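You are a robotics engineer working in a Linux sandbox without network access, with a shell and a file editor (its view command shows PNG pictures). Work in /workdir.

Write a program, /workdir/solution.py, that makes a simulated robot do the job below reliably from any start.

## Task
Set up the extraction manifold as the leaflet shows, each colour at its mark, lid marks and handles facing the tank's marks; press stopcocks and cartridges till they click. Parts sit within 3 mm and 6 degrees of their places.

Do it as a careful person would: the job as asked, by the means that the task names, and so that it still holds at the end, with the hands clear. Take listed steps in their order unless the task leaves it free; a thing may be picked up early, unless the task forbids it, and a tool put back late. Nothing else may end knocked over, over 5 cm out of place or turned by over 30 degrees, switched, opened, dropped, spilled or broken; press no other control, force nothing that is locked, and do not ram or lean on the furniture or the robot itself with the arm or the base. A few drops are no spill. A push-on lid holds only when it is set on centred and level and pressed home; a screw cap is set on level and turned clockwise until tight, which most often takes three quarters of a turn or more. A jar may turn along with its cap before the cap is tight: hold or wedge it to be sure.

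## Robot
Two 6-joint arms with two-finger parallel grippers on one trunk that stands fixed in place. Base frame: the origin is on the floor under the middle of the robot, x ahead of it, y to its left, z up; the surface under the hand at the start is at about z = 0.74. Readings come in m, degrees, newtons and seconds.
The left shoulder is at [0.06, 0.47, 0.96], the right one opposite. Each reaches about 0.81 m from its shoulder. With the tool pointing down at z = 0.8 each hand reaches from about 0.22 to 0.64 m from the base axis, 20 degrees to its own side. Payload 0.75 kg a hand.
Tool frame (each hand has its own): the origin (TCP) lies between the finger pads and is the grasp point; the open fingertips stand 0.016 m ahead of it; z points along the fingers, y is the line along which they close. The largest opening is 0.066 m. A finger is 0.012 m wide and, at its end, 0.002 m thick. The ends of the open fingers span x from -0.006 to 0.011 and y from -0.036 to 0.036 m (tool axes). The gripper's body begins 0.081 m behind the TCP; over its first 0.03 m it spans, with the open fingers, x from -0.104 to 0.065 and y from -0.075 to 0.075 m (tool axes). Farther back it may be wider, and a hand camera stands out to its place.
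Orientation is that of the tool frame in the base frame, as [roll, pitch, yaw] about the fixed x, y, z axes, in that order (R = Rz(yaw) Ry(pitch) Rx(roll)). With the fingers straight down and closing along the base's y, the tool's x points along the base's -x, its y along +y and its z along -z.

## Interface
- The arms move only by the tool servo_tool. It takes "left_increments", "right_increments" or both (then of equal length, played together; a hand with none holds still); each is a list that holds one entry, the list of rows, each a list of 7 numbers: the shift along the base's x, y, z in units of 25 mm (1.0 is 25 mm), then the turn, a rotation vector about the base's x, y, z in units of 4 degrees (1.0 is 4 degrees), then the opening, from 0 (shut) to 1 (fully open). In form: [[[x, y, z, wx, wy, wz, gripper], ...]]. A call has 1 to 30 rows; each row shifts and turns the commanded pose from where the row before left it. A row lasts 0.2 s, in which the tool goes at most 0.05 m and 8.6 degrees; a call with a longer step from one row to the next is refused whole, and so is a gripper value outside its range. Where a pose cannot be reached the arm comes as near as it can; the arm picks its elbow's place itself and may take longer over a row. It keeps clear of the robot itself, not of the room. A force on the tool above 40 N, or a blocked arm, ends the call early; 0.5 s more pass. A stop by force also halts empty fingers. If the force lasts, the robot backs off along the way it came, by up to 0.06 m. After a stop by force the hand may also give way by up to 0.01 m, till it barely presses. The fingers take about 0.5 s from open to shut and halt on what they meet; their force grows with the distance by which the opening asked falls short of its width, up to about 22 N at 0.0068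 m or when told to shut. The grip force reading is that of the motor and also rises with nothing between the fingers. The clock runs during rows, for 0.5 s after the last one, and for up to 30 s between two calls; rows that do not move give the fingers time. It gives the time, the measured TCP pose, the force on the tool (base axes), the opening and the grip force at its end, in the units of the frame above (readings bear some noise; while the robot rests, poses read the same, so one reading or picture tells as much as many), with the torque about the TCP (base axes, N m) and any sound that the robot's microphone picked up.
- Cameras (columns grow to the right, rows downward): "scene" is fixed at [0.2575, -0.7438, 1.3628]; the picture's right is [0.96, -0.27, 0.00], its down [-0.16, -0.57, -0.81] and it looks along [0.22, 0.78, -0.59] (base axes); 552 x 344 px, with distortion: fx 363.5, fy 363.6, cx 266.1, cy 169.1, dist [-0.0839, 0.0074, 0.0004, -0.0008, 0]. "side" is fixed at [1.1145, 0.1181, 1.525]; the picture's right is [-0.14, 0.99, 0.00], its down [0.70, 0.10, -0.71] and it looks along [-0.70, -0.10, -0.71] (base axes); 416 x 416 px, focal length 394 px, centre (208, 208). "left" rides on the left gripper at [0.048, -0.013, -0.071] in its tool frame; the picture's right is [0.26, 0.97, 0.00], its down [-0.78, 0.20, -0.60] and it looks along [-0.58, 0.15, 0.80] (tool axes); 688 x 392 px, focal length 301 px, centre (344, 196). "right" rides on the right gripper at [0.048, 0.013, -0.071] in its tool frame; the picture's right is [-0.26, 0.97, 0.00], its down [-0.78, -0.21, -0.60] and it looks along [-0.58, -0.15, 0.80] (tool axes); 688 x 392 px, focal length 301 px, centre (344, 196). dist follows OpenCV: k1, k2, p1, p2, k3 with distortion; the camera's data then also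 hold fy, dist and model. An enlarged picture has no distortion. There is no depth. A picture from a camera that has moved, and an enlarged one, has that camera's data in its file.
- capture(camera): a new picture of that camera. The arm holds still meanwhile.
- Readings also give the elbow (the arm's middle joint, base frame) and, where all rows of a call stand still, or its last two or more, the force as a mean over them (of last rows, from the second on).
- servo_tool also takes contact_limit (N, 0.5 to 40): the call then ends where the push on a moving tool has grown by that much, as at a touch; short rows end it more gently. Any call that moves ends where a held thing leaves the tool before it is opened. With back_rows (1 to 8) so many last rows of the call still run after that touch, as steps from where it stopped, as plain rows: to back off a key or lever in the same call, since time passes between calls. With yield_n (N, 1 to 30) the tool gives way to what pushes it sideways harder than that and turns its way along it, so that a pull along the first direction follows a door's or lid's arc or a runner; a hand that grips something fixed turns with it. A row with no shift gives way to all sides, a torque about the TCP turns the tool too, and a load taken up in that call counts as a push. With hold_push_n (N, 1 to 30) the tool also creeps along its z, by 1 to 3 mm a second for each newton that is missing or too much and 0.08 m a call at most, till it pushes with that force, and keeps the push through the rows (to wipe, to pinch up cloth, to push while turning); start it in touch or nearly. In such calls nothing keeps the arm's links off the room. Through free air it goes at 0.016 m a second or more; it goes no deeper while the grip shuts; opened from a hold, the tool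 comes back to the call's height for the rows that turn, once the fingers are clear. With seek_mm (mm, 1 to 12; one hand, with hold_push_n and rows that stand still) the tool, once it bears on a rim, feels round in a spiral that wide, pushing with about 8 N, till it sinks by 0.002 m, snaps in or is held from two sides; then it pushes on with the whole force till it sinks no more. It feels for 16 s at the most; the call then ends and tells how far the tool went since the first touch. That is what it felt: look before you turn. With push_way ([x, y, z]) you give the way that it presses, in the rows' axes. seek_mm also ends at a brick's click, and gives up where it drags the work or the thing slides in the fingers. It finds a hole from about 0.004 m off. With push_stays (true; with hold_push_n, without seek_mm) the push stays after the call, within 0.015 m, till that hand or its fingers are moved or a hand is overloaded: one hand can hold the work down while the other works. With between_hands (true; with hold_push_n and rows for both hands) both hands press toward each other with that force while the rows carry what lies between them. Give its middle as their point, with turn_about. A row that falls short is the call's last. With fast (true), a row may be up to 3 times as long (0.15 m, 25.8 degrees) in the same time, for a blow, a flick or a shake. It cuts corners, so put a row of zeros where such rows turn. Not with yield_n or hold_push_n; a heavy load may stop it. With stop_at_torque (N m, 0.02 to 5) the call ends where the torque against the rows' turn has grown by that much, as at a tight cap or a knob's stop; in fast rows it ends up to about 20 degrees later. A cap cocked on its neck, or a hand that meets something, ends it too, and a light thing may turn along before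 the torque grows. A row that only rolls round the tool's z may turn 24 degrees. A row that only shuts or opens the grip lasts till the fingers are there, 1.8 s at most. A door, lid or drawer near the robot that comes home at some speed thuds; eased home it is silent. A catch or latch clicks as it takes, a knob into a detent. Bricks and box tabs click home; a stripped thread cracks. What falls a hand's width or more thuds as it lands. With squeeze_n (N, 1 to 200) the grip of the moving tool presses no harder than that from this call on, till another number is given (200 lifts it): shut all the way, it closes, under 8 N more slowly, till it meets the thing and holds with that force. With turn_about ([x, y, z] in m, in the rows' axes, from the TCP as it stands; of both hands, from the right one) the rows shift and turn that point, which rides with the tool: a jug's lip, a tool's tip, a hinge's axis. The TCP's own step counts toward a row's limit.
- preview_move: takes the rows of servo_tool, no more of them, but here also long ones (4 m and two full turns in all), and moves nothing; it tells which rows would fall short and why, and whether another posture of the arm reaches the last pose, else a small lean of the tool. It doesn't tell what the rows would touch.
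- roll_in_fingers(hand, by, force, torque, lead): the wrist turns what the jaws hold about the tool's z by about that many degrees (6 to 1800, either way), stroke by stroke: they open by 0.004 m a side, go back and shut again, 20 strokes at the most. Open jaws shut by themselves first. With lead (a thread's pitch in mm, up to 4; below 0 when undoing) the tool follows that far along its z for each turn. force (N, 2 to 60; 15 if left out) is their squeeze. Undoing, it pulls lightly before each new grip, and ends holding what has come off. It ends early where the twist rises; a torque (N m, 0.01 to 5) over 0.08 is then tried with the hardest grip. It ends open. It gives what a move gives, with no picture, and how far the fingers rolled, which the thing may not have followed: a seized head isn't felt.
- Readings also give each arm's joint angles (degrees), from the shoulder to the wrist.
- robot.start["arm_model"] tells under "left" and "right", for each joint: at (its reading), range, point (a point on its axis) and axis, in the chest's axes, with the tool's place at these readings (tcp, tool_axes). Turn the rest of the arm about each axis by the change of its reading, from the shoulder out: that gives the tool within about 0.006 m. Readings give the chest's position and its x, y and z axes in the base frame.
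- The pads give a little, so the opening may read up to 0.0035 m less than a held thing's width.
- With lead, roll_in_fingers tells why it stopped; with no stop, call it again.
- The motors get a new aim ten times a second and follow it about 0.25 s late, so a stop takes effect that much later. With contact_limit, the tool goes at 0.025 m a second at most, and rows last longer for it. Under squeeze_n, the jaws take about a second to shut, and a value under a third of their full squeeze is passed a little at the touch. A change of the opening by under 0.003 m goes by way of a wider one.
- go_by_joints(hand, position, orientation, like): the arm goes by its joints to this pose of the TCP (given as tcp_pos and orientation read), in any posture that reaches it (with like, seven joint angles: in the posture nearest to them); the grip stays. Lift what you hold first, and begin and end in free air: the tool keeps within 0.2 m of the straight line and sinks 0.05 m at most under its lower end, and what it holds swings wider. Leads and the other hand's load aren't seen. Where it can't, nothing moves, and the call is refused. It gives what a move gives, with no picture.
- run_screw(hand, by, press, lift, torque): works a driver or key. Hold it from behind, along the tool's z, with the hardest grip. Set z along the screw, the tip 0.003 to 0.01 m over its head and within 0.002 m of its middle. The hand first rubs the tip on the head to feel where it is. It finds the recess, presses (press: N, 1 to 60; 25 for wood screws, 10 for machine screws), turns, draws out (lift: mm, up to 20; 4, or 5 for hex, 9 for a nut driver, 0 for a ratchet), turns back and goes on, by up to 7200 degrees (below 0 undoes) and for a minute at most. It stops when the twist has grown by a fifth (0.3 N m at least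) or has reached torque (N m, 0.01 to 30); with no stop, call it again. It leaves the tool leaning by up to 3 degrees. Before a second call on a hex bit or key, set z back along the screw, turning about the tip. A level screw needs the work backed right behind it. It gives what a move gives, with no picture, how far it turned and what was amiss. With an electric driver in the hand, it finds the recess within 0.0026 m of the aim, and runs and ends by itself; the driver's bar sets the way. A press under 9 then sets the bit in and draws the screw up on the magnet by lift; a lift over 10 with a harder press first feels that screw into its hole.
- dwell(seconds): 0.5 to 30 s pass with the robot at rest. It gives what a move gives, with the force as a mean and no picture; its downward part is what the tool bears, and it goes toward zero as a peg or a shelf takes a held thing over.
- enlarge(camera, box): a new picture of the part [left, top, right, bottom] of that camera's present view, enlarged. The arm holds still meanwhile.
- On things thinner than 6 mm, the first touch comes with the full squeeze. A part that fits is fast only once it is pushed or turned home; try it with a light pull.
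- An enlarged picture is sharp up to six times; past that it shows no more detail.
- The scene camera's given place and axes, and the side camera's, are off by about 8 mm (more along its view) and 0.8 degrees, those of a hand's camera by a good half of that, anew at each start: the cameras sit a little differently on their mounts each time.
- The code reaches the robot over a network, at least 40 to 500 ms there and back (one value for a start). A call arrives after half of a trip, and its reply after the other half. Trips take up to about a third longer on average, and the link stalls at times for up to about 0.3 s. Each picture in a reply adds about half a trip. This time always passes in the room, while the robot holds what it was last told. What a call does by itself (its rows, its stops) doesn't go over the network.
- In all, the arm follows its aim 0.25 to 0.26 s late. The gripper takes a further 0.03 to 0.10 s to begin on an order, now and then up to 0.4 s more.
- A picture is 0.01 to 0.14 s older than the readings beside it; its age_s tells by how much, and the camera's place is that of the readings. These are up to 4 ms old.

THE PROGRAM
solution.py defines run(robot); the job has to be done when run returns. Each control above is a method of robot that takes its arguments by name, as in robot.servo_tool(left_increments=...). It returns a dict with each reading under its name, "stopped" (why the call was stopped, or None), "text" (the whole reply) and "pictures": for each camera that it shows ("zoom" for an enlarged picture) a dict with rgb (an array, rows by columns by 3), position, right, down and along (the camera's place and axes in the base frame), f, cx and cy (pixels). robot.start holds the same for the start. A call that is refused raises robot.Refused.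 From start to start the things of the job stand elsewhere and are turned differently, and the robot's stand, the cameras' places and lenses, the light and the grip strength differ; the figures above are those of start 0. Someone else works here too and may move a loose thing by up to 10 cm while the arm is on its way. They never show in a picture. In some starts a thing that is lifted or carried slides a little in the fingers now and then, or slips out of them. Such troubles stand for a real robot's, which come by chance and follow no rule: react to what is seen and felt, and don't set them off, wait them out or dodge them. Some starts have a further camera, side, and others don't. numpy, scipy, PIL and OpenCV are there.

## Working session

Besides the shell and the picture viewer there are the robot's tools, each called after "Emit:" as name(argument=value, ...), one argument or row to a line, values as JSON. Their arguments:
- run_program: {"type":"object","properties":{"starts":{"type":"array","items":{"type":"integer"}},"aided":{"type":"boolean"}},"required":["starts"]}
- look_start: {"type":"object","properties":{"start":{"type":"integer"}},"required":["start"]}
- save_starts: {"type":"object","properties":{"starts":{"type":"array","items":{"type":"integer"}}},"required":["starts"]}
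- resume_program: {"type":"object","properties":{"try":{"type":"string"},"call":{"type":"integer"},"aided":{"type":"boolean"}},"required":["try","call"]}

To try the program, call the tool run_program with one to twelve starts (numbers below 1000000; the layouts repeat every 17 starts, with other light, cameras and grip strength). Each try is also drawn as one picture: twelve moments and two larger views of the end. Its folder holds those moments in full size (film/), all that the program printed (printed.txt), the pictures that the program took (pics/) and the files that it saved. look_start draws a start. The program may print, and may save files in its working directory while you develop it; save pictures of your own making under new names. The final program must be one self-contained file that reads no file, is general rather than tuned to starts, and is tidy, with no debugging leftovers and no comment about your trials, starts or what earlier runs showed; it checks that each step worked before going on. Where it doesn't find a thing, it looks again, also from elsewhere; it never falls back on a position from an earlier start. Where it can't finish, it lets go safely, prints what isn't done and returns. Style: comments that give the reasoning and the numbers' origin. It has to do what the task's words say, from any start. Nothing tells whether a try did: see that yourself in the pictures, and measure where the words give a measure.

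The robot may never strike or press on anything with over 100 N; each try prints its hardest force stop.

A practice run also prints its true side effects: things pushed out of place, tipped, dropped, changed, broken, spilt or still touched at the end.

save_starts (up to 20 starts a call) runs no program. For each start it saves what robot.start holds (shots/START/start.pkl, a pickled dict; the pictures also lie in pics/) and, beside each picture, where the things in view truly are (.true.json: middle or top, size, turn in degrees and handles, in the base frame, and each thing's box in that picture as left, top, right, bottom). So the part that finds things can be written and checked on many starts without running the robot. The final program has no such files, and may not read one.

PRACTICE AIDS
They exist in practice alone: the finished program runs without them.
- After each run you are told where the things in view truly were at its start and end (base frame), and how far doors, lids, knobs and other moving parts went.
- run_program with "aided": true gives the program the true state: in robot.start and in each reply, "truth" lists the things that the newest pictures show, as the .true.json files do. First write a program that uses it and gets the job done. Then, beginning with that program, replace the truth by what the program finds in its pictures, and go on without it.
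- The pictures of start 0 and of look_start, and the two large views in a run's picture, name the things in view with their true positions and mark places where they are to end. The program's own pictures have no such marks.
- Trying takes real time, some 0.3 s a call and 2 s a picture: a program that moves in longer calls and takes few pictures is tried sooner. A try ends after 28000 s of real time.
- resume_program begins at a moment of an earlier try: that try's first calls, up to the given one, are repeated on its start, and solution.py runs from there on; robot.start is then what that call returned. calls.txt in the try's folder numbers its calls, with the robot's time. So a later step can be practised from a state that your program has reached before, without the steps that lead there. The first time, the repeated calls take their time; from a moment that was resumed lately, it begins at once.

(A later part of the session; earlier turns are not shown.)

```bash
cd /workdir; wc -l src/*; cat src/a_geometry.py src/b_shapes.py src/c_models.py
```

```text
   106 src/a_geometry.py
   150 src/b_shapes.py
   132 src/c_models.py
   265 src/d_vision.py
   130 src/e_kinematics.py
   234 src/f_arm.py
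   232 src/g_cell.py
   304 src/h_find.py
   313 src/i_plan.py
   152 src/j_parts.py
   168 src/k_steps.py
   285 src/l_fit.py
   112 src/m_job.py
  2583 total
import collections
import contextlib
import functools
import itertools

import cv2
import numpy as np
from scipy.linalg import block_diag
from scipy.spatial.transform import Rotation

DEG = np.pi / 180
MM = 1e-3
UP = np.array([0.0, 0.0, 1.0])


# ------------------------------------------------------------------------------------------
# Rigid poses: 4 x 4 matrices in metres. Most helpers also take stacks of them.
# ------------------------------------------------------------------------------------------

def unit(v):
    v = np.asarray(v, float)
    return v / (np.linalg.norm(v, axis=-1, keepdims=True) + 1e-12)


def turn(axis, angle):
    """Pose that turns by angle about the x (0), y (1) or z (2) axis."""
    angle = np.asarray(angle, float)
    pose = np.tile(np.eye(4), angle.shape + (1, 1))
    i, j = (axis + 1) % 3, (axis + 2) % 3
    pose[..., i, i] = pose[..., j, j] = np.cos(angle)
    pose[..., j, i] = np.sin(angle)
    pose[..., i, j] = -np.sin(angle)
    return pose


def shift(x=0.0, y=0.0, z=0.0):
    place = np.stack(np.broadcast_arrays(x, y, z), -1).astype(float)
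    pose = np.tile(np.eye(4), place.shape[:-1] + (1, 1))
    pose[..., :3, 3] = place
    return pose


def inverse(pose):
    out = np.array(pose, float)
    out[..., :3, :3] = np.swapaxes(pose[..., :3, :3], -1, -2)
    out[..., :3, 3] = -(out[..., :3, :3] @ pose[..., :3, 3:])[..., 0]
    return out


def carry(pose, points):
    """Points given in the pose's frame, expressed in the outer frame."""
    points = np.asarray(points)
    if points.ndim == 1:
        return pose[..., :3, :3] @ points + pose[..., :3, 3]
    return points @ np.swapaxes(pose[..., :3, :3], -1, -2) + pose[..., None, :3, 3]


def nudged(pose, step):
    """The pose shifted by step[:3] and turned about its own origin by step[3:] (outer axes)."""
    out = pose.copy()
    out[:3, :3] = cv2.Rodrigues(np.array(step[3:], float))[0] @ pose[:3, :3]
    out[:3, 3] += step[:3]
    return out


def step_between(start, end):
    """The step with which nudged() takes start to end."""
    return np.r_[end[:3, 3] - start[:3, 3],
                 Rotation.from_matrix(end[:3, :3] @ start[:3, :3].T).as_rotvec()]


def apart(a, b):
    """Distance and angle between two poses."""
    step = step_between(a, b)
    return np.linalg.norm(step[:3]), np.linalg.norm(step[3:])


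def angle_between(a, b):
    return np.arccos(np.clip(np.sum(unit(a) * unit(b), -1), -1, 1))


def heading(v):
    return np.arctan2(v[..., 1], v[..., 0])


def wrapped(angle):
    return (angle + np.pi) % (2 * np.pi) - np.pi


def twists(axes, points, origin):
    """How a pose at the origin steps (rows) for a turn about each axis (columns)."""
    return np.c_[cross(axes, origin - points), axes].T


def step_rates(pivot, origin):
    """Turns the step of a pose at the pivot into that of one at the origin that goes along with it."""
    return np.c_[np.eye(6, 3), twists(np.eye(3), pivot, origin)]


def cross(a, b):
    """np.cross for rows of three, without its overhead."""
    return np.stack([a[..., 1] * b[..., 2] - a[..., 2] * b[..., 1],
                     a[..., 2] * b[..., 0] - a[..., 0] * b[..., 2],
                     a[..., 0] * b[..., 1] - a[..., 1] * b[..., 0]], -1)


# ------------------------------------------------------------------------------------------
# Shapes: every thing is a few convex solids, which serve both for seeing and for keeping clear.
# ------------------------------------------------------------------------------------------

# Paints, by rank: where two meet in a picture, the edge is sought by the one named first.
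RED, YELLOW, GREEN, BLUE, DARK, SLATE, WHITE, GREY, PLAIN = range(9)
COLOURS = {RED: "red", YELLOW: "yellow", GREEN: "green", BLUE: "blue"}


class Block:
    """A convex solid with eight corners (mm), numbered like a cube's: 4 x + 2 y + z."""
    FACES = ((0, 1, 3, 2), (4, 6, 7, 5), (0, 4, 5, 1), (2, 3, 7, 6), (0, 2, 6, 4), (1, 5, 7, 3))
    sunk = 0

    def __init__(self, paint, corners):
        self.paint = paint
        self.corners = corners = np.asarray(corners, float) * MM
        planes = []
        for a, b, c, d in self.FACES:
            normal = unit(cross(corners[c] - corners[a], corners[d] - corners[b]) / MM ** 2)
            normal *= np.sign(normal @ (corners[a] - corners.mean(0)))
            planes.append(np.r_[normal, (corners @ normal).max()])
        self.planes = np.array(planes)
        points, ways = [], []
        for a, bit in itertools.product(range(8), (1, 2, 4)):
            along = corners[a | bit] - corners[a]
            length = np.linalg.norm(along)
            under_print = not a & 1 and np.linalg.norm(corners[a | 1] - corners[a]) < 0.5 * MM
            if length > 2 * MM and not under_print:
                count = int(np.sqrt(length / MM) * 1.2)
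                points += [corners[a] + along * (k + 0.7) / (count + 0.4) for k in range(count)]
                ways += [along / length] * count
        self.edges = np.array(points), np.array(ways)

    def skin(self, spacing):
        """Points all over the surface, at most spacing apart."""
        c = self.corners.reshape(2, 2, 2, 3)
        lengths = [np.linalg.norm(np.diff(c, axis=k), axis=-1).max() for k in range(3)]
        grid = np.stack(np.meshgrid(*[np.linspace(0, 1, int(n / spacing) + 2) for n in lengths]), -1)
        grid = grid.reshape(-1, 3)
        grid = grid[((grid == 0) | (grid == 1)).any(1)]
        share = np.stack([1 - grid, grid], -1)
        return np.einsum("ni,nj,nk,ijkd->nd", share[:, 0], share[:, 1], share[:, 2], c)


def box(paint, xs, ys, zs):
    return Block(paint, list(itertools.product(xs, ys, zs)))


def span(size, middle=0.0):
    return middle - size / 2, middle + size / 2


class Round:
    """A cylinder or cut cone (mm) along the z of its frame; rims tells which rims show an edge.
    A sunk one lies in a hollow, and shows through that much of the solids round it."""

    def __init__(self, paint, zs, radius, top_radius=None, at=(0, 0), frame=np.eye(4), rims=(0, 1), sunk=0):
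        self.paint, self.sunk = paint, sunk * MM
        self.frame = frame @ shift(at[0] * MM, at[1] * MM)
        self.zs = np.array(zs, float) * MM
        self.radii = np.array([radius, radius if top_radius is None else top_radius], float) * MM
        self.slope = np.diff(self.radii)[0] / np.diff(self.zs)[0]
        around = turn(2, np.arange(16) * np.pi / 8)
        outward, tangent = around[:, :3, 0], around[:, :3, 1]
        sides = np.c_[outward - self.slope * UP, np.full(16, self.radii[0] - self.slope * self.zs[0])]
        planes = np.r_[sides / np.hypot(1, self.slope), [[0, 0, -1, -self.zs[0]], [0, 0, 1, self.zs[1]]]]
        normals = planes[:, :3] @ self.frame[:3, :3].T
        self.planes = np.c_[normals, planes[:, 3] + normals @ self.frame[:3, 3]]
        rings = [carry(self.frame, outward * r + UP * z) for r, z in zip(self.radii, self.zs)]
        self.corners = np.concatenate(rings)
        self.edges = (np.array([rings[k] for k in rims]).reshape(-1, 3),
                      np.tile(tangent @ self.frame[:3, :3].T, (len(rims), 1)))
        count = int(np.sqrt(np.diff(self.zs)[0] / MM) * 1.8) if np.diff(self.zs)[0] > 2 * MM else 0
        self.shares = (np.arange(count) + 0.7) / (count + 0.4)

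    def flanks(self, eye):
        """Points and directions along the two lines at which the eye's rays graze the side."""
        local = (eye - self.frame[:3, 3]) @ self.frame[:3, :3]
        grazing = (self.radii[0] + self.slope * (local[2] - self.zs[0])) / (np.hypot(*local[:2]) + 1e-9)
        if abs(grazing) > 0.95 or not len(self.shares):
            return np.zeros((0, 3)), np.zeros((0, 3))
        angles = np.arctan2(local[1], local[0]) + np.arccos(grazing) * np.array([-1, 1])
        outward = np.cos(angles)[:, None] * self.frame[:3, 0] + np.sin(angles)[:, None] * self.frame[:3, 1]
        low, high = [self.frame[:3, 3] + outward * r + self.frame[:3, 2] * z
                     for r, z in zip(self.radii, self.zs)]
        points = low[:, None] + (high - low)[:, None] * self.shares[:, None]
        return points.reshape(-1, 3), np.repeat(unit(high - low), len(self.shares), 0)

    def skin(self, spacing):
        low, high = self.corners.reshape(2, 16, 3)[:, ::1 if self.radii.max() > 1.3 * spacing else 2]
        shares = np.linspace(0, 1, int(np.diff(self.zs)[0] / spacing) + 2)
        return (low + (high - low) * shares[:, None, None]).reshape(-1, 3)


class Shape:
    """Several solids in one frame. Unseen ones only count for keeping clear; glazed is a space behind glass."""

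    def __init__(self, solids, unseen=(), glazed=None):
        self.solids, self.glazed = list(solids), glazed and Shape([glazed])
        self.bodies = [s for s in self.solids + list(unseen) if np.ptp(s.corners, axis=0).min() > 0.5 * MM]
        self.planes = np.concatenate([s.planes for s in self.solids]).astype(np.float32)
        self.first_plane = np.cumsum([0] + [len(s.planes) for s in self.solids])
        self.paints = np.array([s.paint for s in self.solids])
        self.corners = np.concatenate([s.corners for s in self.solids + list(unseen)])
        self.middle = (self.corners.min(0) + self.corners.max(0)) / 2
        self.half = np.ptp(self.corners, axis=0) / 2
        self.radius = np.linalg.norm(self.corners - self.middle, axis=1).max()
        self.edges = [np.concatenate(part) for part in zip(*[s.edges for s in self.solids if not s.sunk])]

    def skin(self):
        return np.concatenate([body.skin(np.clip(self.radius / 10, 4 * MM, 12 * MM)) for body in self.bodies])

    def encloses(self, point):
        return self.glazed and (np.abs(point - self.glazed.middle) < self.glazed.half - [0, 0, 20 * MM]).all()

    def cast(self, eye, points, shrink=0.0):
        """Where the ray from the eye to each point first meets the shape (1: at the point), and the paint."""
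        normals = self.planes[:, :3]
        room = (self.planes[:, 3] - shrink - normals @ eye).astype(np.float32)[:, None]
        rate = normals @ (points - eye).astype(np.float32).T + np.float32(1e-12)
        reach = room / rate
        ins, outs = np.where(rate < 0, reach, np.float32(0)), np.where(rate > 0, reach, np.float32(1e9))
        hits = np.empty((len(self.solids), len(points)), np.float32)
        for k, (a, b) in enumerate(zip(self.first_plane, self.first_plane[1:])):
            enter = ins[a:b].max(0)
            hits[k] = np.where(enter < outs[a:b].min(0), enter, np.inf)
            if self.solids[k].sunk:
                hits[k] -= self.solids[k].sunk / np.linalg.norm(points - eye, axis=1)
        nearest = hits.min(0)
        return nearest, np.where(np.isfinite(nearest), self.paints[hits.argmin(0)], PLAIN)

    def lines(self, eye):
        """Points and directions on all lines that may show as an edge from the eye."""
        parts = [self.edges] + [s.flanks(eye) for s in self.solids if isinstance(s, Round)]
        parts += [(s.edges[0] + s.sunk * unit(eye - s.edges[0]), s.edges[1]) for s in self.solids if s.sunk]
        return [np.concatenate(part) for part in zip(*parts)]

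    def distances(self, points, far):
        """How far outside the shape each point lies (on the low side near corners), up to far."""
        out = np.full(len(points), far, np.float32)
        near = np.flatnonzero((np.abs(points - self.middle) < self.half + far).all(1))
        if len(near):
            close = points[near].T
            for body in self.bodies:
                out[near] = np.minimum(out[near], (body.planes[:, :3] @ close - body.planes[:, 3:]).max(0))
        return out


# ------------------------------------------------------------------------------------------
# The things. Sizes are in mm, measured on the parts by fitting outlines to close-up pictures.
# Each frame has z up from the foot, x along the row of four, and the marks on the -y side.
# ------------------------------------------------------------------------------------------

BENCH = 0.74
SEATS = {RED: -60, YELLOW: -20, GREEN: 20, BLUE: 60}  # marks 1 to 4 along the tank, rack and lid
BOARD_TOP = 8
TANK_FLOOR, TANK_RIM = 16, 110
POST_X, POST_TOP, RACK_FLOOR, RACK_DECK = 94, 90, 4, 50
LID_UNDERSIDE, LID_TOP, PORT_TOP = 22.8, 32.8, 41.3
TUBE_TOP, STOPCOCK_TOP, CARTRIDGE_TOP = 82, 29, 73
TIP, PLUG = 7, 6.7  # the length of the tips of stopcocks and cartridges, and how deep they plug in


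def tank_shape():
    marks = [box(colour, span(22, x), span(12.7, -42.7), (8.1, 8.2)) for colour, x in SEATS.items()]
    glass = [box(PLAIN, span(236), span(5, side * 27.5), (8, TANK_RIM)) for side in (-1, 1)]
    glass += [box(PLAIN, span(5, side * 115.5), span(60), (8, TANK_RIM)) for side in (-1, 1)]
    gauge = [Round(PLAIN, span(21), 21, frame=shift(140 * MM, 0, 72 * MM) @ turn(0, 90 * DEG)),
             box(PLAIN, (118, 149), (-9, 27), (26, 52))]
    base = [box(DARK, span(254.5), span(109.5), (0.8, 8)), box(WHITE, span(170), span(16.5, -42.7), (8, 8.1))]
    return Shape(base + marks + gauge, glass, glazed=box(PLAIN, span(235), span(60), (8, TANK_RIM)))


def rack_shape():
    plates = [box(WHITE, span(222.4), span(46), zs) for zs in ((0, RACK_FLOOR), (15, 18), (46.5, RACK_DECK))]
    posts = [Round(WHITE, (RACK_DECK, POST_TOP), 6, at=(side * POST_X, 0)) for side in (-1, 1)]
    holes = [Round(PLAIN, (RACK_DECK, RACK_DECK + 0.1), 8.6, at=(x, 0), rims=(1,)) for x in SEATS.values()]
    return Shape(plates + posts + holes)


def lid_shape():
    marks = [box(colour, span(21.5, x), span(10.3, -21), (LID_TOP, LID_TOP + 0.1)) for colour, x in SEATS.items()]
    ports = [Round(DARK, (LID_TOP, PORT_TOP), 5.9, at=(x, 0)) for x in SEATS.values()]
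    legs = [Round(DARK, (4, LID_UNDERSIDE), 3.9, at=at, rims=()) for at in itertools.product(span(216), span(40))]
    underneath = box(PLAIN, span(222), span(46), (0, LID_UNDERSIDE))
    return Shape([box(WHITE, span(235), span(59), (LID_UNDERSIDE, LID_TOP))] + marks + ports + legs, [underneath])


def tube_shape(colour):
    bore = Round(PLAIN, (76, 76.05), 8.1, rims=())  # seen from inside, the band is too dull to count
    return Shape([Round(colour, (60, 76), 8.1), bore], [Round(PLAIN, (0, TUBE_TOP), 8)])


def tip_solids():
    return [Round(WHITE, (0, 0.6), 1.5, 2.1, rims=(0,)), Round(WHITE, (0.6, TIP), 2.1, rims=())]


def stopcock_shape(colour):
    hub = Round(colour, (4.5, 10.3), 3.85, frame=shift(z=14 * MM) @ turn(0, 90 * DEG), rims=())
    handle = box(colour, span(15.6), (-13.8, -10.3), span(5.2, 14))
    socket = Round(SLATE, (26.3, 26.35), 2.45, rims=(1,), sunk=4.5)
    return Shape(tip_solids() + [Round(WHITE, (TIP, 20.5), 6.5), Round(WHITE, (20.5, STOPCOCK_TOP), 6), socket, hub, handle])


def cartridge_shape(colour):
    return Shape(tip_solids() + [
        Round(WHITE, (TIP, 11), 4, 8, rims=(0,)), Round(WHITE, (11, 49), 8, rims=(0,)), Round(colour, (49, 65), 8.1),
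        Round(WHITE, (65, 71), 8, rims=()), Round(WHITE, (71, CARTRIDGE_TOP), 10)])


CUPS = (-78, -26, 26, 78)


def tube_board_shape():
    plate = [box(GREY, span(260), span(250), (7.7, BOARD_TOP)), box(WHITE, span(90), span(13, -117), (8, 8.1))]
    return Shape(plate + [Round(SLATE, (8, 29), 12, at=(x, -75)) for x in CUPS],
                 [box(PLAIN, span(260), span(250), (0, 8))] + [Round(PLAIN, (29, 32), 12, at=(x, -75)) for x in CUPS])


def cartridge_board_shape():
    plate = [box(GREY, span(220), span(170), (7.7, BOARD_TOP)), box(WHITE, span(90), span(14, -77), (8, 8.1))]
    stands = [(x, y, radius, top) for x in CUPS for y, radius, top in ((50, 12, 35), (-35, 6, 18))]
    rims = [Round(PLAIN, (top, top + 3), radius, at=(x, y)) for x, y, radius, top in stands]
    return Shape(plate + [Round(SLATE, (8, top), radius, at=(x, y)) for x, y, radius, top in stands],
                 [box(PLAIN, span(220), span(170), (0, 8))] + rims)


def leaflet_shape():
    """A sheet that leans back on its easel, taken as one wedge."""
    return Shape([Block(WHITE, [(x, y, z) for x in span(420) for y, z in ((-96, 0), (90, 265), (96, 0), (96, 265))])])


LEAFLET_FOOT = box(WHITE, span(420), (-96, -56), (0, 1))  # the sheet's lowest strip, as if it lay flat

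# The beam that carries the arms, their feet on it, and the mast behind them.
TRUNK = Shape([box(DARK, (-200, 175), span(1200), (0, 835)), box(DARK, (-200, -40), span(100), (835, 1600))]
              + [Round(DARK, (835, 1000), 95, at=(60, y)) for y in span(940)])
FOREARM_SHAPE = Shape([Round(DARK, (-30, 330), 40)])

# A hand's frame has the tool's axes and its origin midway between the very ends of the fingers.
FINGERTIPS = shift(3 * MM, 0, 16 * MM)
# Cuts through a finger: z, its extent in x, and how far its inner and outer face lie beyond the gap.
FINGER_CUTS = [(0, (-5, 5), (0, 1.6)), (-22, (-12.1, 9.6), (1.9, 11)), (-45, (-19.5, 14.4), (4.3, 19.5)),
               (-64, (-26, 20), (5.5, 23)), (-97, (-30, 24), (4, 24))]


def finger_solids(gap, pieces):
    return [Block(DARK, [(cut[1][i], side * (gap / MM / 2 + cut[2][j]), cut[0])
                         for i in (0, 1) for j in (0, 1) for cut in (back, front)])
            for front, back in zip(FINGER_CUTS, FINGER_CUTS[1:pieces + 1]) for side in (-1, 1)]


class Hand:
    """A gripper at one opening: as a body, as what hides things from its own camera, and as points."""

    def __init__(self, gap):
        fingers = finger_solids(gap, 4)
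        knuckles = shift(13 * MM, 0, -66 * MM) @ turn(0, 90 * DEG)
        bulges = [Round(DARK, span(20, side * (gap / MM / 2 + 15.7)), 11.5, frame=knuckles) for side in (-1, 1)]
        rail, motor = box(DARK, (-28, 20), span(150), (-127, -97)), box(DARK, span(64), span(56), (-215, -127))
        housing = box(DARK, (-108, -28), span(50), (-162, -112))
        camera = box(DARK, (20, 63), span(48), (-107, -81))
        self.body = Shape(fingers + bulges + [rail, motor, housing, camera])
        self.screen = Shape(fingers + bulges + [rail])
        # Points stand sparser away from the tips, and each then stands for a ball of half that spacing.
        spacings = [2.5, 2.5, 5, 5] + [8] * 6 + [14] * 4
        skins = [solid.skin(spacing * MM) for solid, spacing in zip(self.body.solids, spacings)]
        self.points = np.concatenate(skins)
        self.radii = np.interp(-self.points[:, 2], [0.015, 0.045, 0.1], [0, 1 * MM, 7 * MM])

    @staticmethod
    @functools.lru_cache(None)
    def _of(millimetres):
        return Hand(millimetres * MM)

    @staticmethod
    def at(gap):
        return Hand._of(max(0, round(gap / MM)))
```

```bash
cd /workdir; cat src/d_vision.py src/e_kinematics.py
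```

```text
# ------------------------------------------------------------------------------------------
# Seeing: a shape's outline is laid on the edges of one or more pictures.
# ------------------------------------------------------------------------------------------

# For each paint, the mix of red, green and blue that is higher inside it than beside it. The
# colours' mixes sum to zero, so that shade and gloss make no edges in them. In the shade the
# green mat is as dark as the tank's base, so that mix also goes by the tint.
EDGE_MIX = np.array([[1, -.75, -.25], [.6, .4, -1], [-.6, 1, -.4], [-.5, -.5, 1], [.6, -1.6, 0],
                     [-.4, -.3, -.3], [.6, 0, .4], [1.2, -2.2, 1.2], [0, 0, 0]], np.float32)
# The step in that mix, as a share of the local brightness, that counts as a full edge.
FULL_EDGE = np.array([.25, .25, .14, .22, .22, .16, .16, .16, 1], np.float32)
# Brightness and two tints: where a white part may be the lighter or the darker, a step in any is an edge.
ANY_MIX = np.array([[.33, .33, .33], [-.75, 1.5, -.75], [-1.2, 0, 1.2]], np.float32).T
# Hue (degrees), hue tolerance and least saturation of the four colours. The mat is green too,
# with a saturation of 0.2 to 0.3; brass and wood have hues under 40.
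COLOUR_RANGE = {RED: (0, 18, .28), YELLOW: (49, 13, .33), GREEN: (133, 24, .38), BLUE: (222, 17, .33)}


class View:
    """A picture with its camera: pose has x to the right, y down and z along the view."""

    def __init__(self, picture, pose, gains=1.0, screens=()):
        self.pose = pose
        self.focal = float(picture["f"])
        self.centre = np.array([picture["cx"], picture["cy"]], float) - 0.5
        self.rgb, self.gains = picture["rgb"], np.float32(gains)
        self.size = np.array(self.rgb.shape[1::-1])
        self.screens = list(screens)  # (shape, pose) of what may hide the things looked for
        self._blurred, self._colours = {}, {}

    @property
    def image(self):
        return self.rgb.astype(np.float32) * self.gains

    def project(self, points):
        local = (points - self.pose[:3, 3]) @ self.pose[:3, :3]
        depth = np.maximum(local[..., 2], 1e-3)
        return self.centre + self.focal * local[..., :2] / depth[..., None], depth

    def rays(self, pixels):
        flat = (np.asarray(pixels, float) - self.centre) / self.focal
        return flat @ self.pose[:3, :2].T + self.pose[:3, 2]

    def at_height(self, pixels, height):
        rays = self.rays(pixels)
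        return self.pose[:3, 3] + rays * ((height - self.pose[2, 3]) / np.minimum(rays[..., 2:], -1e-3))

    def within(self, pixels, margin=3):
        return ((pixels > margin) & (pixels < self.size - 1 - margin)).all(-1)

    def cast(self, points):
        """Where the ray to each point first meets one of the screens (1: at the point), and the paint there."""
        nearest, paints = np.full(len(points), np.inf), np.full(len(points), PLAIN)
        if not self.screens:
            return nearest, paints
        eye = self.pose[:3, 3]
        middles = np.array([carry(pose, shape.middle) for shape, pose in self.screens]) - eye
        radii = np.array([shape.radius for shape, _ in self.screens])
        crossing = np.sum(middles ** 2, 1) - (unit(points - eye) @ middles.T) ** 2 < radii ** 2
        for k in np.flatnonzero(crossing.any(0)):
            shape, pose = self.screens[k]
            rays, back = np.flatnonzero(crossing[:, k]), inverse(pose)
            hits, found = shape.cast(carry(back, eye), carry(back, points[rays]))
            nearer = hits < nearest[rays]
            nearest[rays[nearer]], paints[rays[nearer]] = hits[nearer], found[nearer]
        return nearest, paints

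    def blurred(self, sigma):
        if sigma not in self._blurred:
            self._blurred[sigma] = cv2.GaussianBlur(self.image, (0, 0), sigma)
        return self._blurred[sigma]

    def colours(self, veiled=False):
        """How surely each pixel is red, yellow, green or blue, from 0 to 1. Behind glass they are half as strong."""
        if veiled not in self._colours:
            hue, saturation, value = cv2.split(cv2.cvtColor(self.blurred(0.8), cv2.COLOR_RGB2HSV))
            saturation = saturation * value / (value + 6) * (2 if veiled else 1)
            self._colours[veiled] = np.dstack([
                np.clip((width + 8 * veiled - np.abs((hue - middle + 180) % 360 - 180)) / 6 + 0.5, 0, 1)
                * np.clip((saturation - least) / 0.1 + 0.5, 0, 1) * (value > 30)
                for middle, width, least in COLOUR_RANGE.values()]).astype(np.float32)
        return self._colours[veiled]

    def patches(self, mask, least=4):
        """Middle and area of the connected patches of a mask."""
        _, _, stats, middles = cv2.connectedComponentsWithStats(mask.astype(np.uint8))
        keep = 1 + np.flatnonzero(stats[1:, cv2.CC_STAT_AREA] >= least)
        return middles[keep], stats[keep, cv2.CC_STAT_AREA]


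def pick_pixels(image, pixels):
    pixels = pixels.astype(np.float32)
    return cv2.remap(image, pixels[..., 0], pixels[..., 1], cv2.INTER_LINEAR, borderMode=cv2.BORDER_REPLICATE)


class Outline:
    """The edge points that a view should show of a shape, each with its normal and inner paint."""

    def __init__(self, view, shape, pose):
        back = inverse(pose)
        eye = carry(back, view.pose[:3, 3])
        local, ways = shape.lines(eye)
        index = np.flatnonzero(view.within(view.project(carry(pose, local))[0]))
        index = index[shape.cast(eye, local[index], shrink=0.25 * MM)[0] > 1]
        if shape.glazed:  # through two panes, edges are too dull to count on
            index = index[shape.glazed.cast(eye, local[index])[0] > 1]
        hits, backdrop = view.cast(carry(pose, local[index]))
        index, backdrop = index[hits > 0.995], backdrop[hits > 0.995]
        points = carry(pose, local[index])
        pixels, depth = view.project(points)
        along = view.project(points + ways[index] @ pose[:3, :3].T * 1e-4)[0] - pixels
        end_on = np.linalg.norm(along, axis=1) < 0.2 * 1e-4 * view.focal / depth
        normals = unit(along)[:, ::-1] * [1, -1]
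        aside = normals @ (back[:3, :3] @ view.pose[:3, :2]).T
        aside *= np.maximum(0.5 * MM, 1.3 * depth / view.focal)[:, None]
        _, paints = shape.cast(eye, np.r_[local[index] - aside, local[index] + aside])
        before, after = paints.reshape(2, -1)
        blends_in = (np.minimum(before, after) == backdrop) & (np.maximum(before, after) == PLAIN)
        # Off the bench a small part is shaded by the fingers, and behind it may be the lid, the leaflet or the room.
        raised = shape.radius < 50 * MM and pose[2, 3] > BENCH + 30 * MM
        either_way = (np.minimum(before, after) == WHITE) & (backdrop != DARK) & raised
        keep = (before != after) & ~end_on & (either_way | ~blends_in)
        self.either_way = either_way[keep]
        self.points, self.pixels, self.depth = points[keep], pixels[keep], depth[keep]
        self.normals = (normals * np.where(before < after, 1, -1)[:, None])[keep]  # from inside to outside
        self.paints = np.minimum(before, after)[keep]
        self.view = view
        self.veiled = any(screen.encloses(carry(inverse(at) @ pose, shape.middle)) for screen, at in view.screens)

    def contrast(self, pixels, gap, sigma):
        """The step in each point's mix across the pixels (points by tries), and that as a share of a full edge."""
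        across = self.normals[:, None] * gap
        image = self.view.blurred(sigma)
        inner, outer = pick_pixels(image, pixels - across), pick_pixels(image, pixels + across)
        step = ((inner - outer) @ EDGE_MIX[self.paints][:, :, None])[..., 0]
        step[self.either_way] = np.linalg.norm((inner - outer)[self.either_way] @ ANY_MIX, axis=-1)
        share = step / ((inner + outer) @ np.full(3, 1 / 6, np.float32) + 12) / FULL_EDGE[self.paints][:, None]
        tinted = np.flatnonzero(self.paints <= BLUE)
        if len(tinted):
            inward = (self.normals * (1 + 1 * MM * self.view.focal / self.depth)[:, None])[tinted, None]
            # Gloss washes the colour out at a round part's very edge, so it is also sought 1 mm inside.
            sure = np.maximum(*[pick_pixels(self.view.colours(self.veiled), (pixels - across)[tinted] - inside)
                                for inside in (self.normals[tinted, None], inward)])
            share[tinted] *= np.minimum(2 * sure[np.arange(len(tinted)), :, self.paints[tinted]], 1)
        white = self.paints == WHITE
        if white.any():
            red, green, blue = cv2.split(pick_pixels(image, (pixels - across - self.normals[:, None])[white]))
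            low, high = np.minimum(np.minimum(red, green), blue), np.maximum(np.maximum(red, green), blue)
            share[white] = np.minimum(share[white], 1.5) * np.clip((low / (high + 6) - 0.72) / 0.08, 0, 1)
        return step, share * self.view.within(pixels, 1)

    def best_shift(self, reach, stride):
        """The shift in the picture, up to reach pixels, at which the most points lie on edges, and their count."""
        line = np.arange(-int(reach / stride), int(reach / stride) + 1) * stride
        shifts = np.stack(np.meshgrid(line, line), -1).reshape(-1, 2)
        shifts = shifts[np.linalg.norm(shifts, axis=1) <= reach + 1e-6].astype(np.float32)
        pixels = self.pixels.astype(np.float32)[:, None] + shifts
        _, share = self.contrast(pixels, max(1.0, 0.9 * stride), 0.8 if stride < 3.3 else 1.5)
        votes = np.clip(share, -0.3, 1).sum(0)
        return shifts[votes.argmax()], votes.max()

    def nearest_edges(self, reach):
        """For each point, how far out along its normal the picture's edge lies (pixels), and how strong it is."""
        stride = max(1.0, reach / 8)
        offsets = np.arange(-round(reach / stride) - 1, round(reach / stride) + 2) * stride
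        pixels = self.pixels[:, None] + self.normals[:, None] * offsets[:, None]
        step, share = self.contrast(pixels, 1.2 * stride, 0.8 if stride < 2 else 1.5)
        peak = (step[:, 1:-1] >= step[:, :-2]) & (step[:, 1:-1] >= step[:, 2:])
        merit = peak * np.sqrt(np.clip(share[:, 1:-1], 0, 2)) / (1 + 0.6 * (offsets[1:-1] / reach) ** 2)
        rows, best = np.arange(len(step)), merit.argmax(1) + 1
        a, b, c = step[rows, best - 1], step[rows, best], step[rows, best + 1]
        between = np.clip(0.5 * (c - a) / np.maximum(2 * b - a - c, 1e-3), -0.5, 0.5)
        strength = np.clip((share[rows, best] - 0.2) / 0.5, 0, 1) * peak[rows, best - 1]
        return offsets[best] + between * stride, strength

    def rates(self, origin):
        """Pixels that each point moves along its normal for a step of the shape about the origin."""
        slant = np.sum(self.normals * (self.pixels - self.view.centre), 1) / self.view.focal
        rate = np.c_[self.normals, -slant] @ self.view.pose[:3, :3].T * (self.view.focal / self.depth)[:, None]
        return np.c_[rate, cross(self.points - origin, rate)]


class Fit:
    """A pose found in pictures. Of count outline points the share support lies on edges."""

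    def __init__(self, pose, outline=None, support=0.0, information=np.zeros((6, 6)), pull=np.zeros(6)):
        """information and pull: the normal equations of the edges alone, for a step from that pose."""
        self.pose, self.outline, self.support, self.information, self.pull = pose, outline, support, information, pull
        self.count = len(outline.points) if outline else 0

    @property
    def merit(self):
        """Support, marked down where so few points show that they might lie on edges by chance."""
        return self.support * self.count / (self.count + 8)

    @property
    def sound(self):
        """Good enough to bear out a thing that was expected there."""
        return self.support > 0.53 and self.merit > 0.39

    @property
    def evidence(self):
        """How many more points lie on edges than the four in ten that clutter may give."""
        return (self.support - 0.4) * self.count

    def verdict(self, least):
        """The step from the pose that the edges alone ask for, and its inverse covariance.

        Edge points are not independent, and the models' sizes are a percent off. So no fit is better than
        least across the view, and none tells distance or foreshortening well.
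        """
        points, eye = self.outline.points, self.outline.view.pose[:3, 3]
        middle, size = points.mean(0), np.linalg.norm(points.std(0))
        along = np.outer(*[unit(middle - eye)] * 2)
        floor = block_diag(least ** 2 * np.eye(3) + np.outer(*[0.012 * (middle - eye)] * 2),
                           (0.2 * MM / size) ** 2 * along + (0.7 * DEG + 0.5 * MM / size) ** 2 * (np.eye(3) - along))
        rates = step_rates(middle, self.pose[:3, 3])
        spread = np.linalg.inv(self.information + belief(50, 50, 20, 20))
        return spread @ self.pull, np.linalg.inv(6 * spread + rates @ floor @ rates.T)


def belief(across, height, lean, spin):
    """Inverse covariance of a pose known to so many mm across and in height, and degrees of lean and spin."""
    return np.diag(np.array([across * MM, across * MM, height * MM, lean * DEG, lean * DEG, spin * DEG]) ** -2.0)


def refine(view, shape, pose, prior, reach=3 * MM, expected=None):
    """Fit the shape's pose to the view's edges, from a guess that is off by up to reach across the view."""
    expected = pose if expected is None else expected
    for share in (1, 0.7, 0.45, 0.25, 0.12, 0.05, 0):
        outline = Outline(view, shape, pose)
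        if len(outline.points) < 6:
            return Fit(pose)
        per_metre = view.focal / np.median(outline.depth)
        # Rounded corners and facets put real edges some 0.1 mm off the plain solids' edges.
        noise = np.hypot(0.4, 0.1 * MM * per_metre)
        window = max(4 * noise, 2.0, share * reach * per_metre)
        offsets, strength = outline.nearest_edges(window)
        rates, scale, step = outline.rates(pose[:3, 3]), window / 4, np.zeros(6)
        pull = prior @ step_between(pose, expected)
        for slack in (2.5, 1.5, 1.2):  # edges far from the others' verdict lose their say
            weight = strength / scale ** 2 / (1 + ((offsets - rates @ step) / (slack * scale)) ** 2) ** 2
            information = rates.T @ (rates * weight[:, None])
            step = np.linalg.solve(information + prior, rates.T @ (weight * offsets) + pull)
        pose = nudged(pose, step)
    support = np.mean(strength * (np.abs(offsets) < 2.6 * noise))
    return Fit(pose, outline, support, information, prior @ step - pull)


def slide(view, shape, pose, reach, stride, level=True):
    """Move the pose, level or else across the view, to where its outline matches best; also gives the match."""
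    outline = Outline(view, shape, pose)
    if len(outline.points) < 6:
        return pose, 0.0
    middle = outline.points.mean(0)
    pixel, depth = view.project(middle)
    per_metre = view.focal / depth
    offset, votes = outline.best_shift(reach * per_metre, max(1.2, stride * per_metre))
    if level and view.rays(pixel + offset)[2] < -0.3:
        moved = view.at_height(pixel + offset, middle[2])
    else:
        moved = view.pose[:3, 3] + view.rays(pixel + offset) * depth
    return shift(*(moved - middle)) @ pose, votes / (len(outline.points) + 8)


# ------------------------------------------------------------------------------------------
# An arm's geometry. The lengths and ranges are those of robot.start["arm_model"]; the joints
# are counted as on the right arm: waist, shoulder, elbow, forearm roll, wrist bend, wrist roll.
# ------------------------------------------------------------------------------------------

UPPER_ARM, FOREARM, WRIST_TO_TCP = 0.30594, 0.3, 0.19974
CRANK = np.arctan2(0.06, 0.3)  # the elbow stands 60 mm ahead of the upright upper arm
# The wrist is kept bent one way: servo_tool does not take it through the straight posture.
JOINT_RANGE = np.array([[-175, -104, 2, -178, 3, -178], [175, 70, 178, 178, 126, 178]]) * DEG
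# How far each joint (rows) gives under the weight that hangs out along the upper arm, the
# forearm, the tool's z and its x (columns) when that is level; fitted to readings at rest.
SAG = np.array([[0, 0, 0, 0], [1.09, .45, .21, -.08], [0, .57, -.04, -.08], [0, 0, .89, -.06],
                [0, 0, .16, .14], [0, 0, 0, .28]]) * DEG


def links(joints):
    """Poses, from the shoulder, of the waist, elbow, rolled forearm (at the wrist) and TCP."""
    q = np.moveaxis(joints, -1, 0)
    waist = turn(2, q[0])
    elbow = waist @ turn(1, q[1] + CRANK) @ shift(z=UPPER_ARM) @ turn(1, q[2] - CRANK)
    wrist = elbow @ shift(z=FOREARM) @ turn(2, q[3])
    return waist, elbow, wrist, wrist @ turn(1, q[4]) @ turn(2, q[5]) @ shift(z=WRIST_TO_TCP)


def joint_axes(joints):
    """Direction of each joint's axis and a point on it, from the shoulder."""
    waist, elbow, wrist, tool = [link[..., :3, :] for link in links(joints)]
    return (np.stack([waist[..., 2], waist[..., 1], waist[..., 1], wrist[..., 2], wrist[..., 1], tool[..., 2]], -2),
            np.stack([waist[..., 3]] * 2 + [elbow[..., 3]] + [wrist[..., 3]] * 3, -2))


def sag(joints):
    """How far beyond its aim each joint comes to rest under the arm's weight."""
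    _, elbow, _, tool = [link[..., :3, :] for link in links(joints)]
    levers = np.stack([unit(elbow[..., 3]), elbow[..., 2], tool[..., 2], tool[..., 0]], -2)
    return np.sum(joint_axes(joints)[0] * cross(SAG @ levers, -UP), -1)


def posture(tool):
    """Joint angles for TCP poses (from the shoulder); NaN out of reach."""
    wrist = tool[..., :3, 3] - WRIST_TO_TCP * tool[..., :3, 2]
    far = np.linalg.norm(wrist, axis=-1)
    with np.errstate(invalid="ignore"):
        slope = np.arccos(wrist[..., 2] / far)
        upper = slope - np.arccos((UPPER_ARM ** 2 + far ** 2 - FOREARM ** 2) / (2 * UPPER_ARM * far))
        fore = slope + np.arccos((FOREARM ** 2 + far ** 2 - UPPER_ARM ** 2) / (2 * FOREARM * far))
    rest = inverse(turn(2, heading(wrist)) @ turn(1, fore)) @ tool
    return np.stack([heading(wrist), upper - CRANK, fore - upper + CRANK, heading(rest[..., 2]),
                     np.arccos(np.clip(rest[..., 2, 2], -1, 1)), np.arctan2(rest[..., 2, 1], -rest[..., 2, 0])], -1)


class Linkage:
    """Where an arm's fingertips and camera truly are for given readings of its joints.

    errors holds the offsets of the six joints, the step of the shoulder's mounting and that of
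    the hand on the wrist. They are found at each start from pictures of the things on the bench.
    """
    # Their spread: readings are 2 to 6 degrees off in all, mostly in the wrist; a hand camera 0.5.
    SPREAD = np.r_[np.array([1, 0.6, 0.6, 2.5, 2, 2.5]) * DEG, np.repeat([2 * MM, 0.4 * DEG, 1.5 * MM, 0.5 * DEG], 3)]

    def __init__(self, shoulder, lens):
        self.shoulder = shoulder
        self.lens = lens  # the camera in the hand's frame
        self.set_errors(np.zeros(18))

    def set_errors(self, errors):
        self.errors = errors
        self.base = nudged(self.shoulder, errors[6:12])
        self.tips = nudged(FINGERTIPS, errors[12:])

    def hand(self, joints):
        return self.base @ links(joints + self.errors[:6])[3] @ self.tips

    def camera(self, joints):
        return self.hand(joints) @ self.lens

    def posture(self, hand):
        return posture(inverse(self.base) @ hand @ inverse(self.tips)) - self.errors[:6]

    def rates(self, joints, origin):
        """How a pose at the origin, which rides with the hand, steps with each of the errors."""
        axes, points = joint_axes(joints + self.errors[:6])
        columns = [twists(axes @ self.base[:3, :3].T, carry(self.base, points), origin)]
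        for frame in (self.base, self.hand(joints)):
            columns += [np.r_[frame[:3, :3], np.zeros((3, 3))], twists(frame[:3, :3].T, frame[:3, 3], origin)]
        return np.hstack(columns)


class Sighting:
    """A fit of a thing at rest, kept as its pose in the camera that saw it."""

    def __init__(self, linkage, joints, camera, thing, fit):
        self.linkage, self.joints, self.thing = linkage, joints, thing
        self.seen = inverse(camera) @ fit.pose
        self.information = fit.verdict(0.4 * MM)[1]  # the joints have that much play

    def pose(self):
        return self.linkage.camera(self.joints) @ self.seen


def calibrate(linkages, sightings):
    """Find the arms' errors and the things' poses with which all sightings agree best."""
    things = list(dict.fromkeys(s.thing for s in sightings))
    size = 18 * len(linkages) + 6 * len(things)
    own = {linkage: np.arange(18) + 18 * k for k, linkage in enumerate(linkages)}
    own.update({thing: np.arange(6) + size - 6 * (k + 1) for k, thing in enumerate(things)})
    for slack in (1e4, 1e3, 200, 50, 20, 12, 12, 12):  # wrong fits and moved things lose their say by degrees
        information, pull = np.zeros((size, size)), np.zeros(size)
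        for linkage in linkages:
            information[own[linkage], own[linkage]] += linkage.SPREAD ** -2
            pull[own[linkage]] -= linkage.errors / linkage.SPREAD ** 2
        for thing in things:
            expected, prior = thing.resting()
            information[np.ix_(own[thing], own[thing])] += prior
            pull[own[thing]] += prior @ step_between(thing.pose, expected)
        for s in sightings:
            pose = s.pose()
            miss = step_between(pose, s.thing.pose)
            rates = np.c_[s.linkage.rates(s.joints, pose[:3, 3]), -np.eye(6)]
            weighted = rates.T @ s.information / (1 + miss @ s.information @ miss / slack)
            both = np.r_[own[s.linkage], own[s.thing]]
            information[np.ix_(both, both)] += weighted @ rates
            pull[both] += weighted @ miss
        step = np.linalg.solve(information, pull)
        for linkage in linkages:
            linkage.set_errors(linkage.errors + step[own[linkage]])
        for thing in things:
            thing.pose = nudged(thing.pose, step[own[thing]])
```

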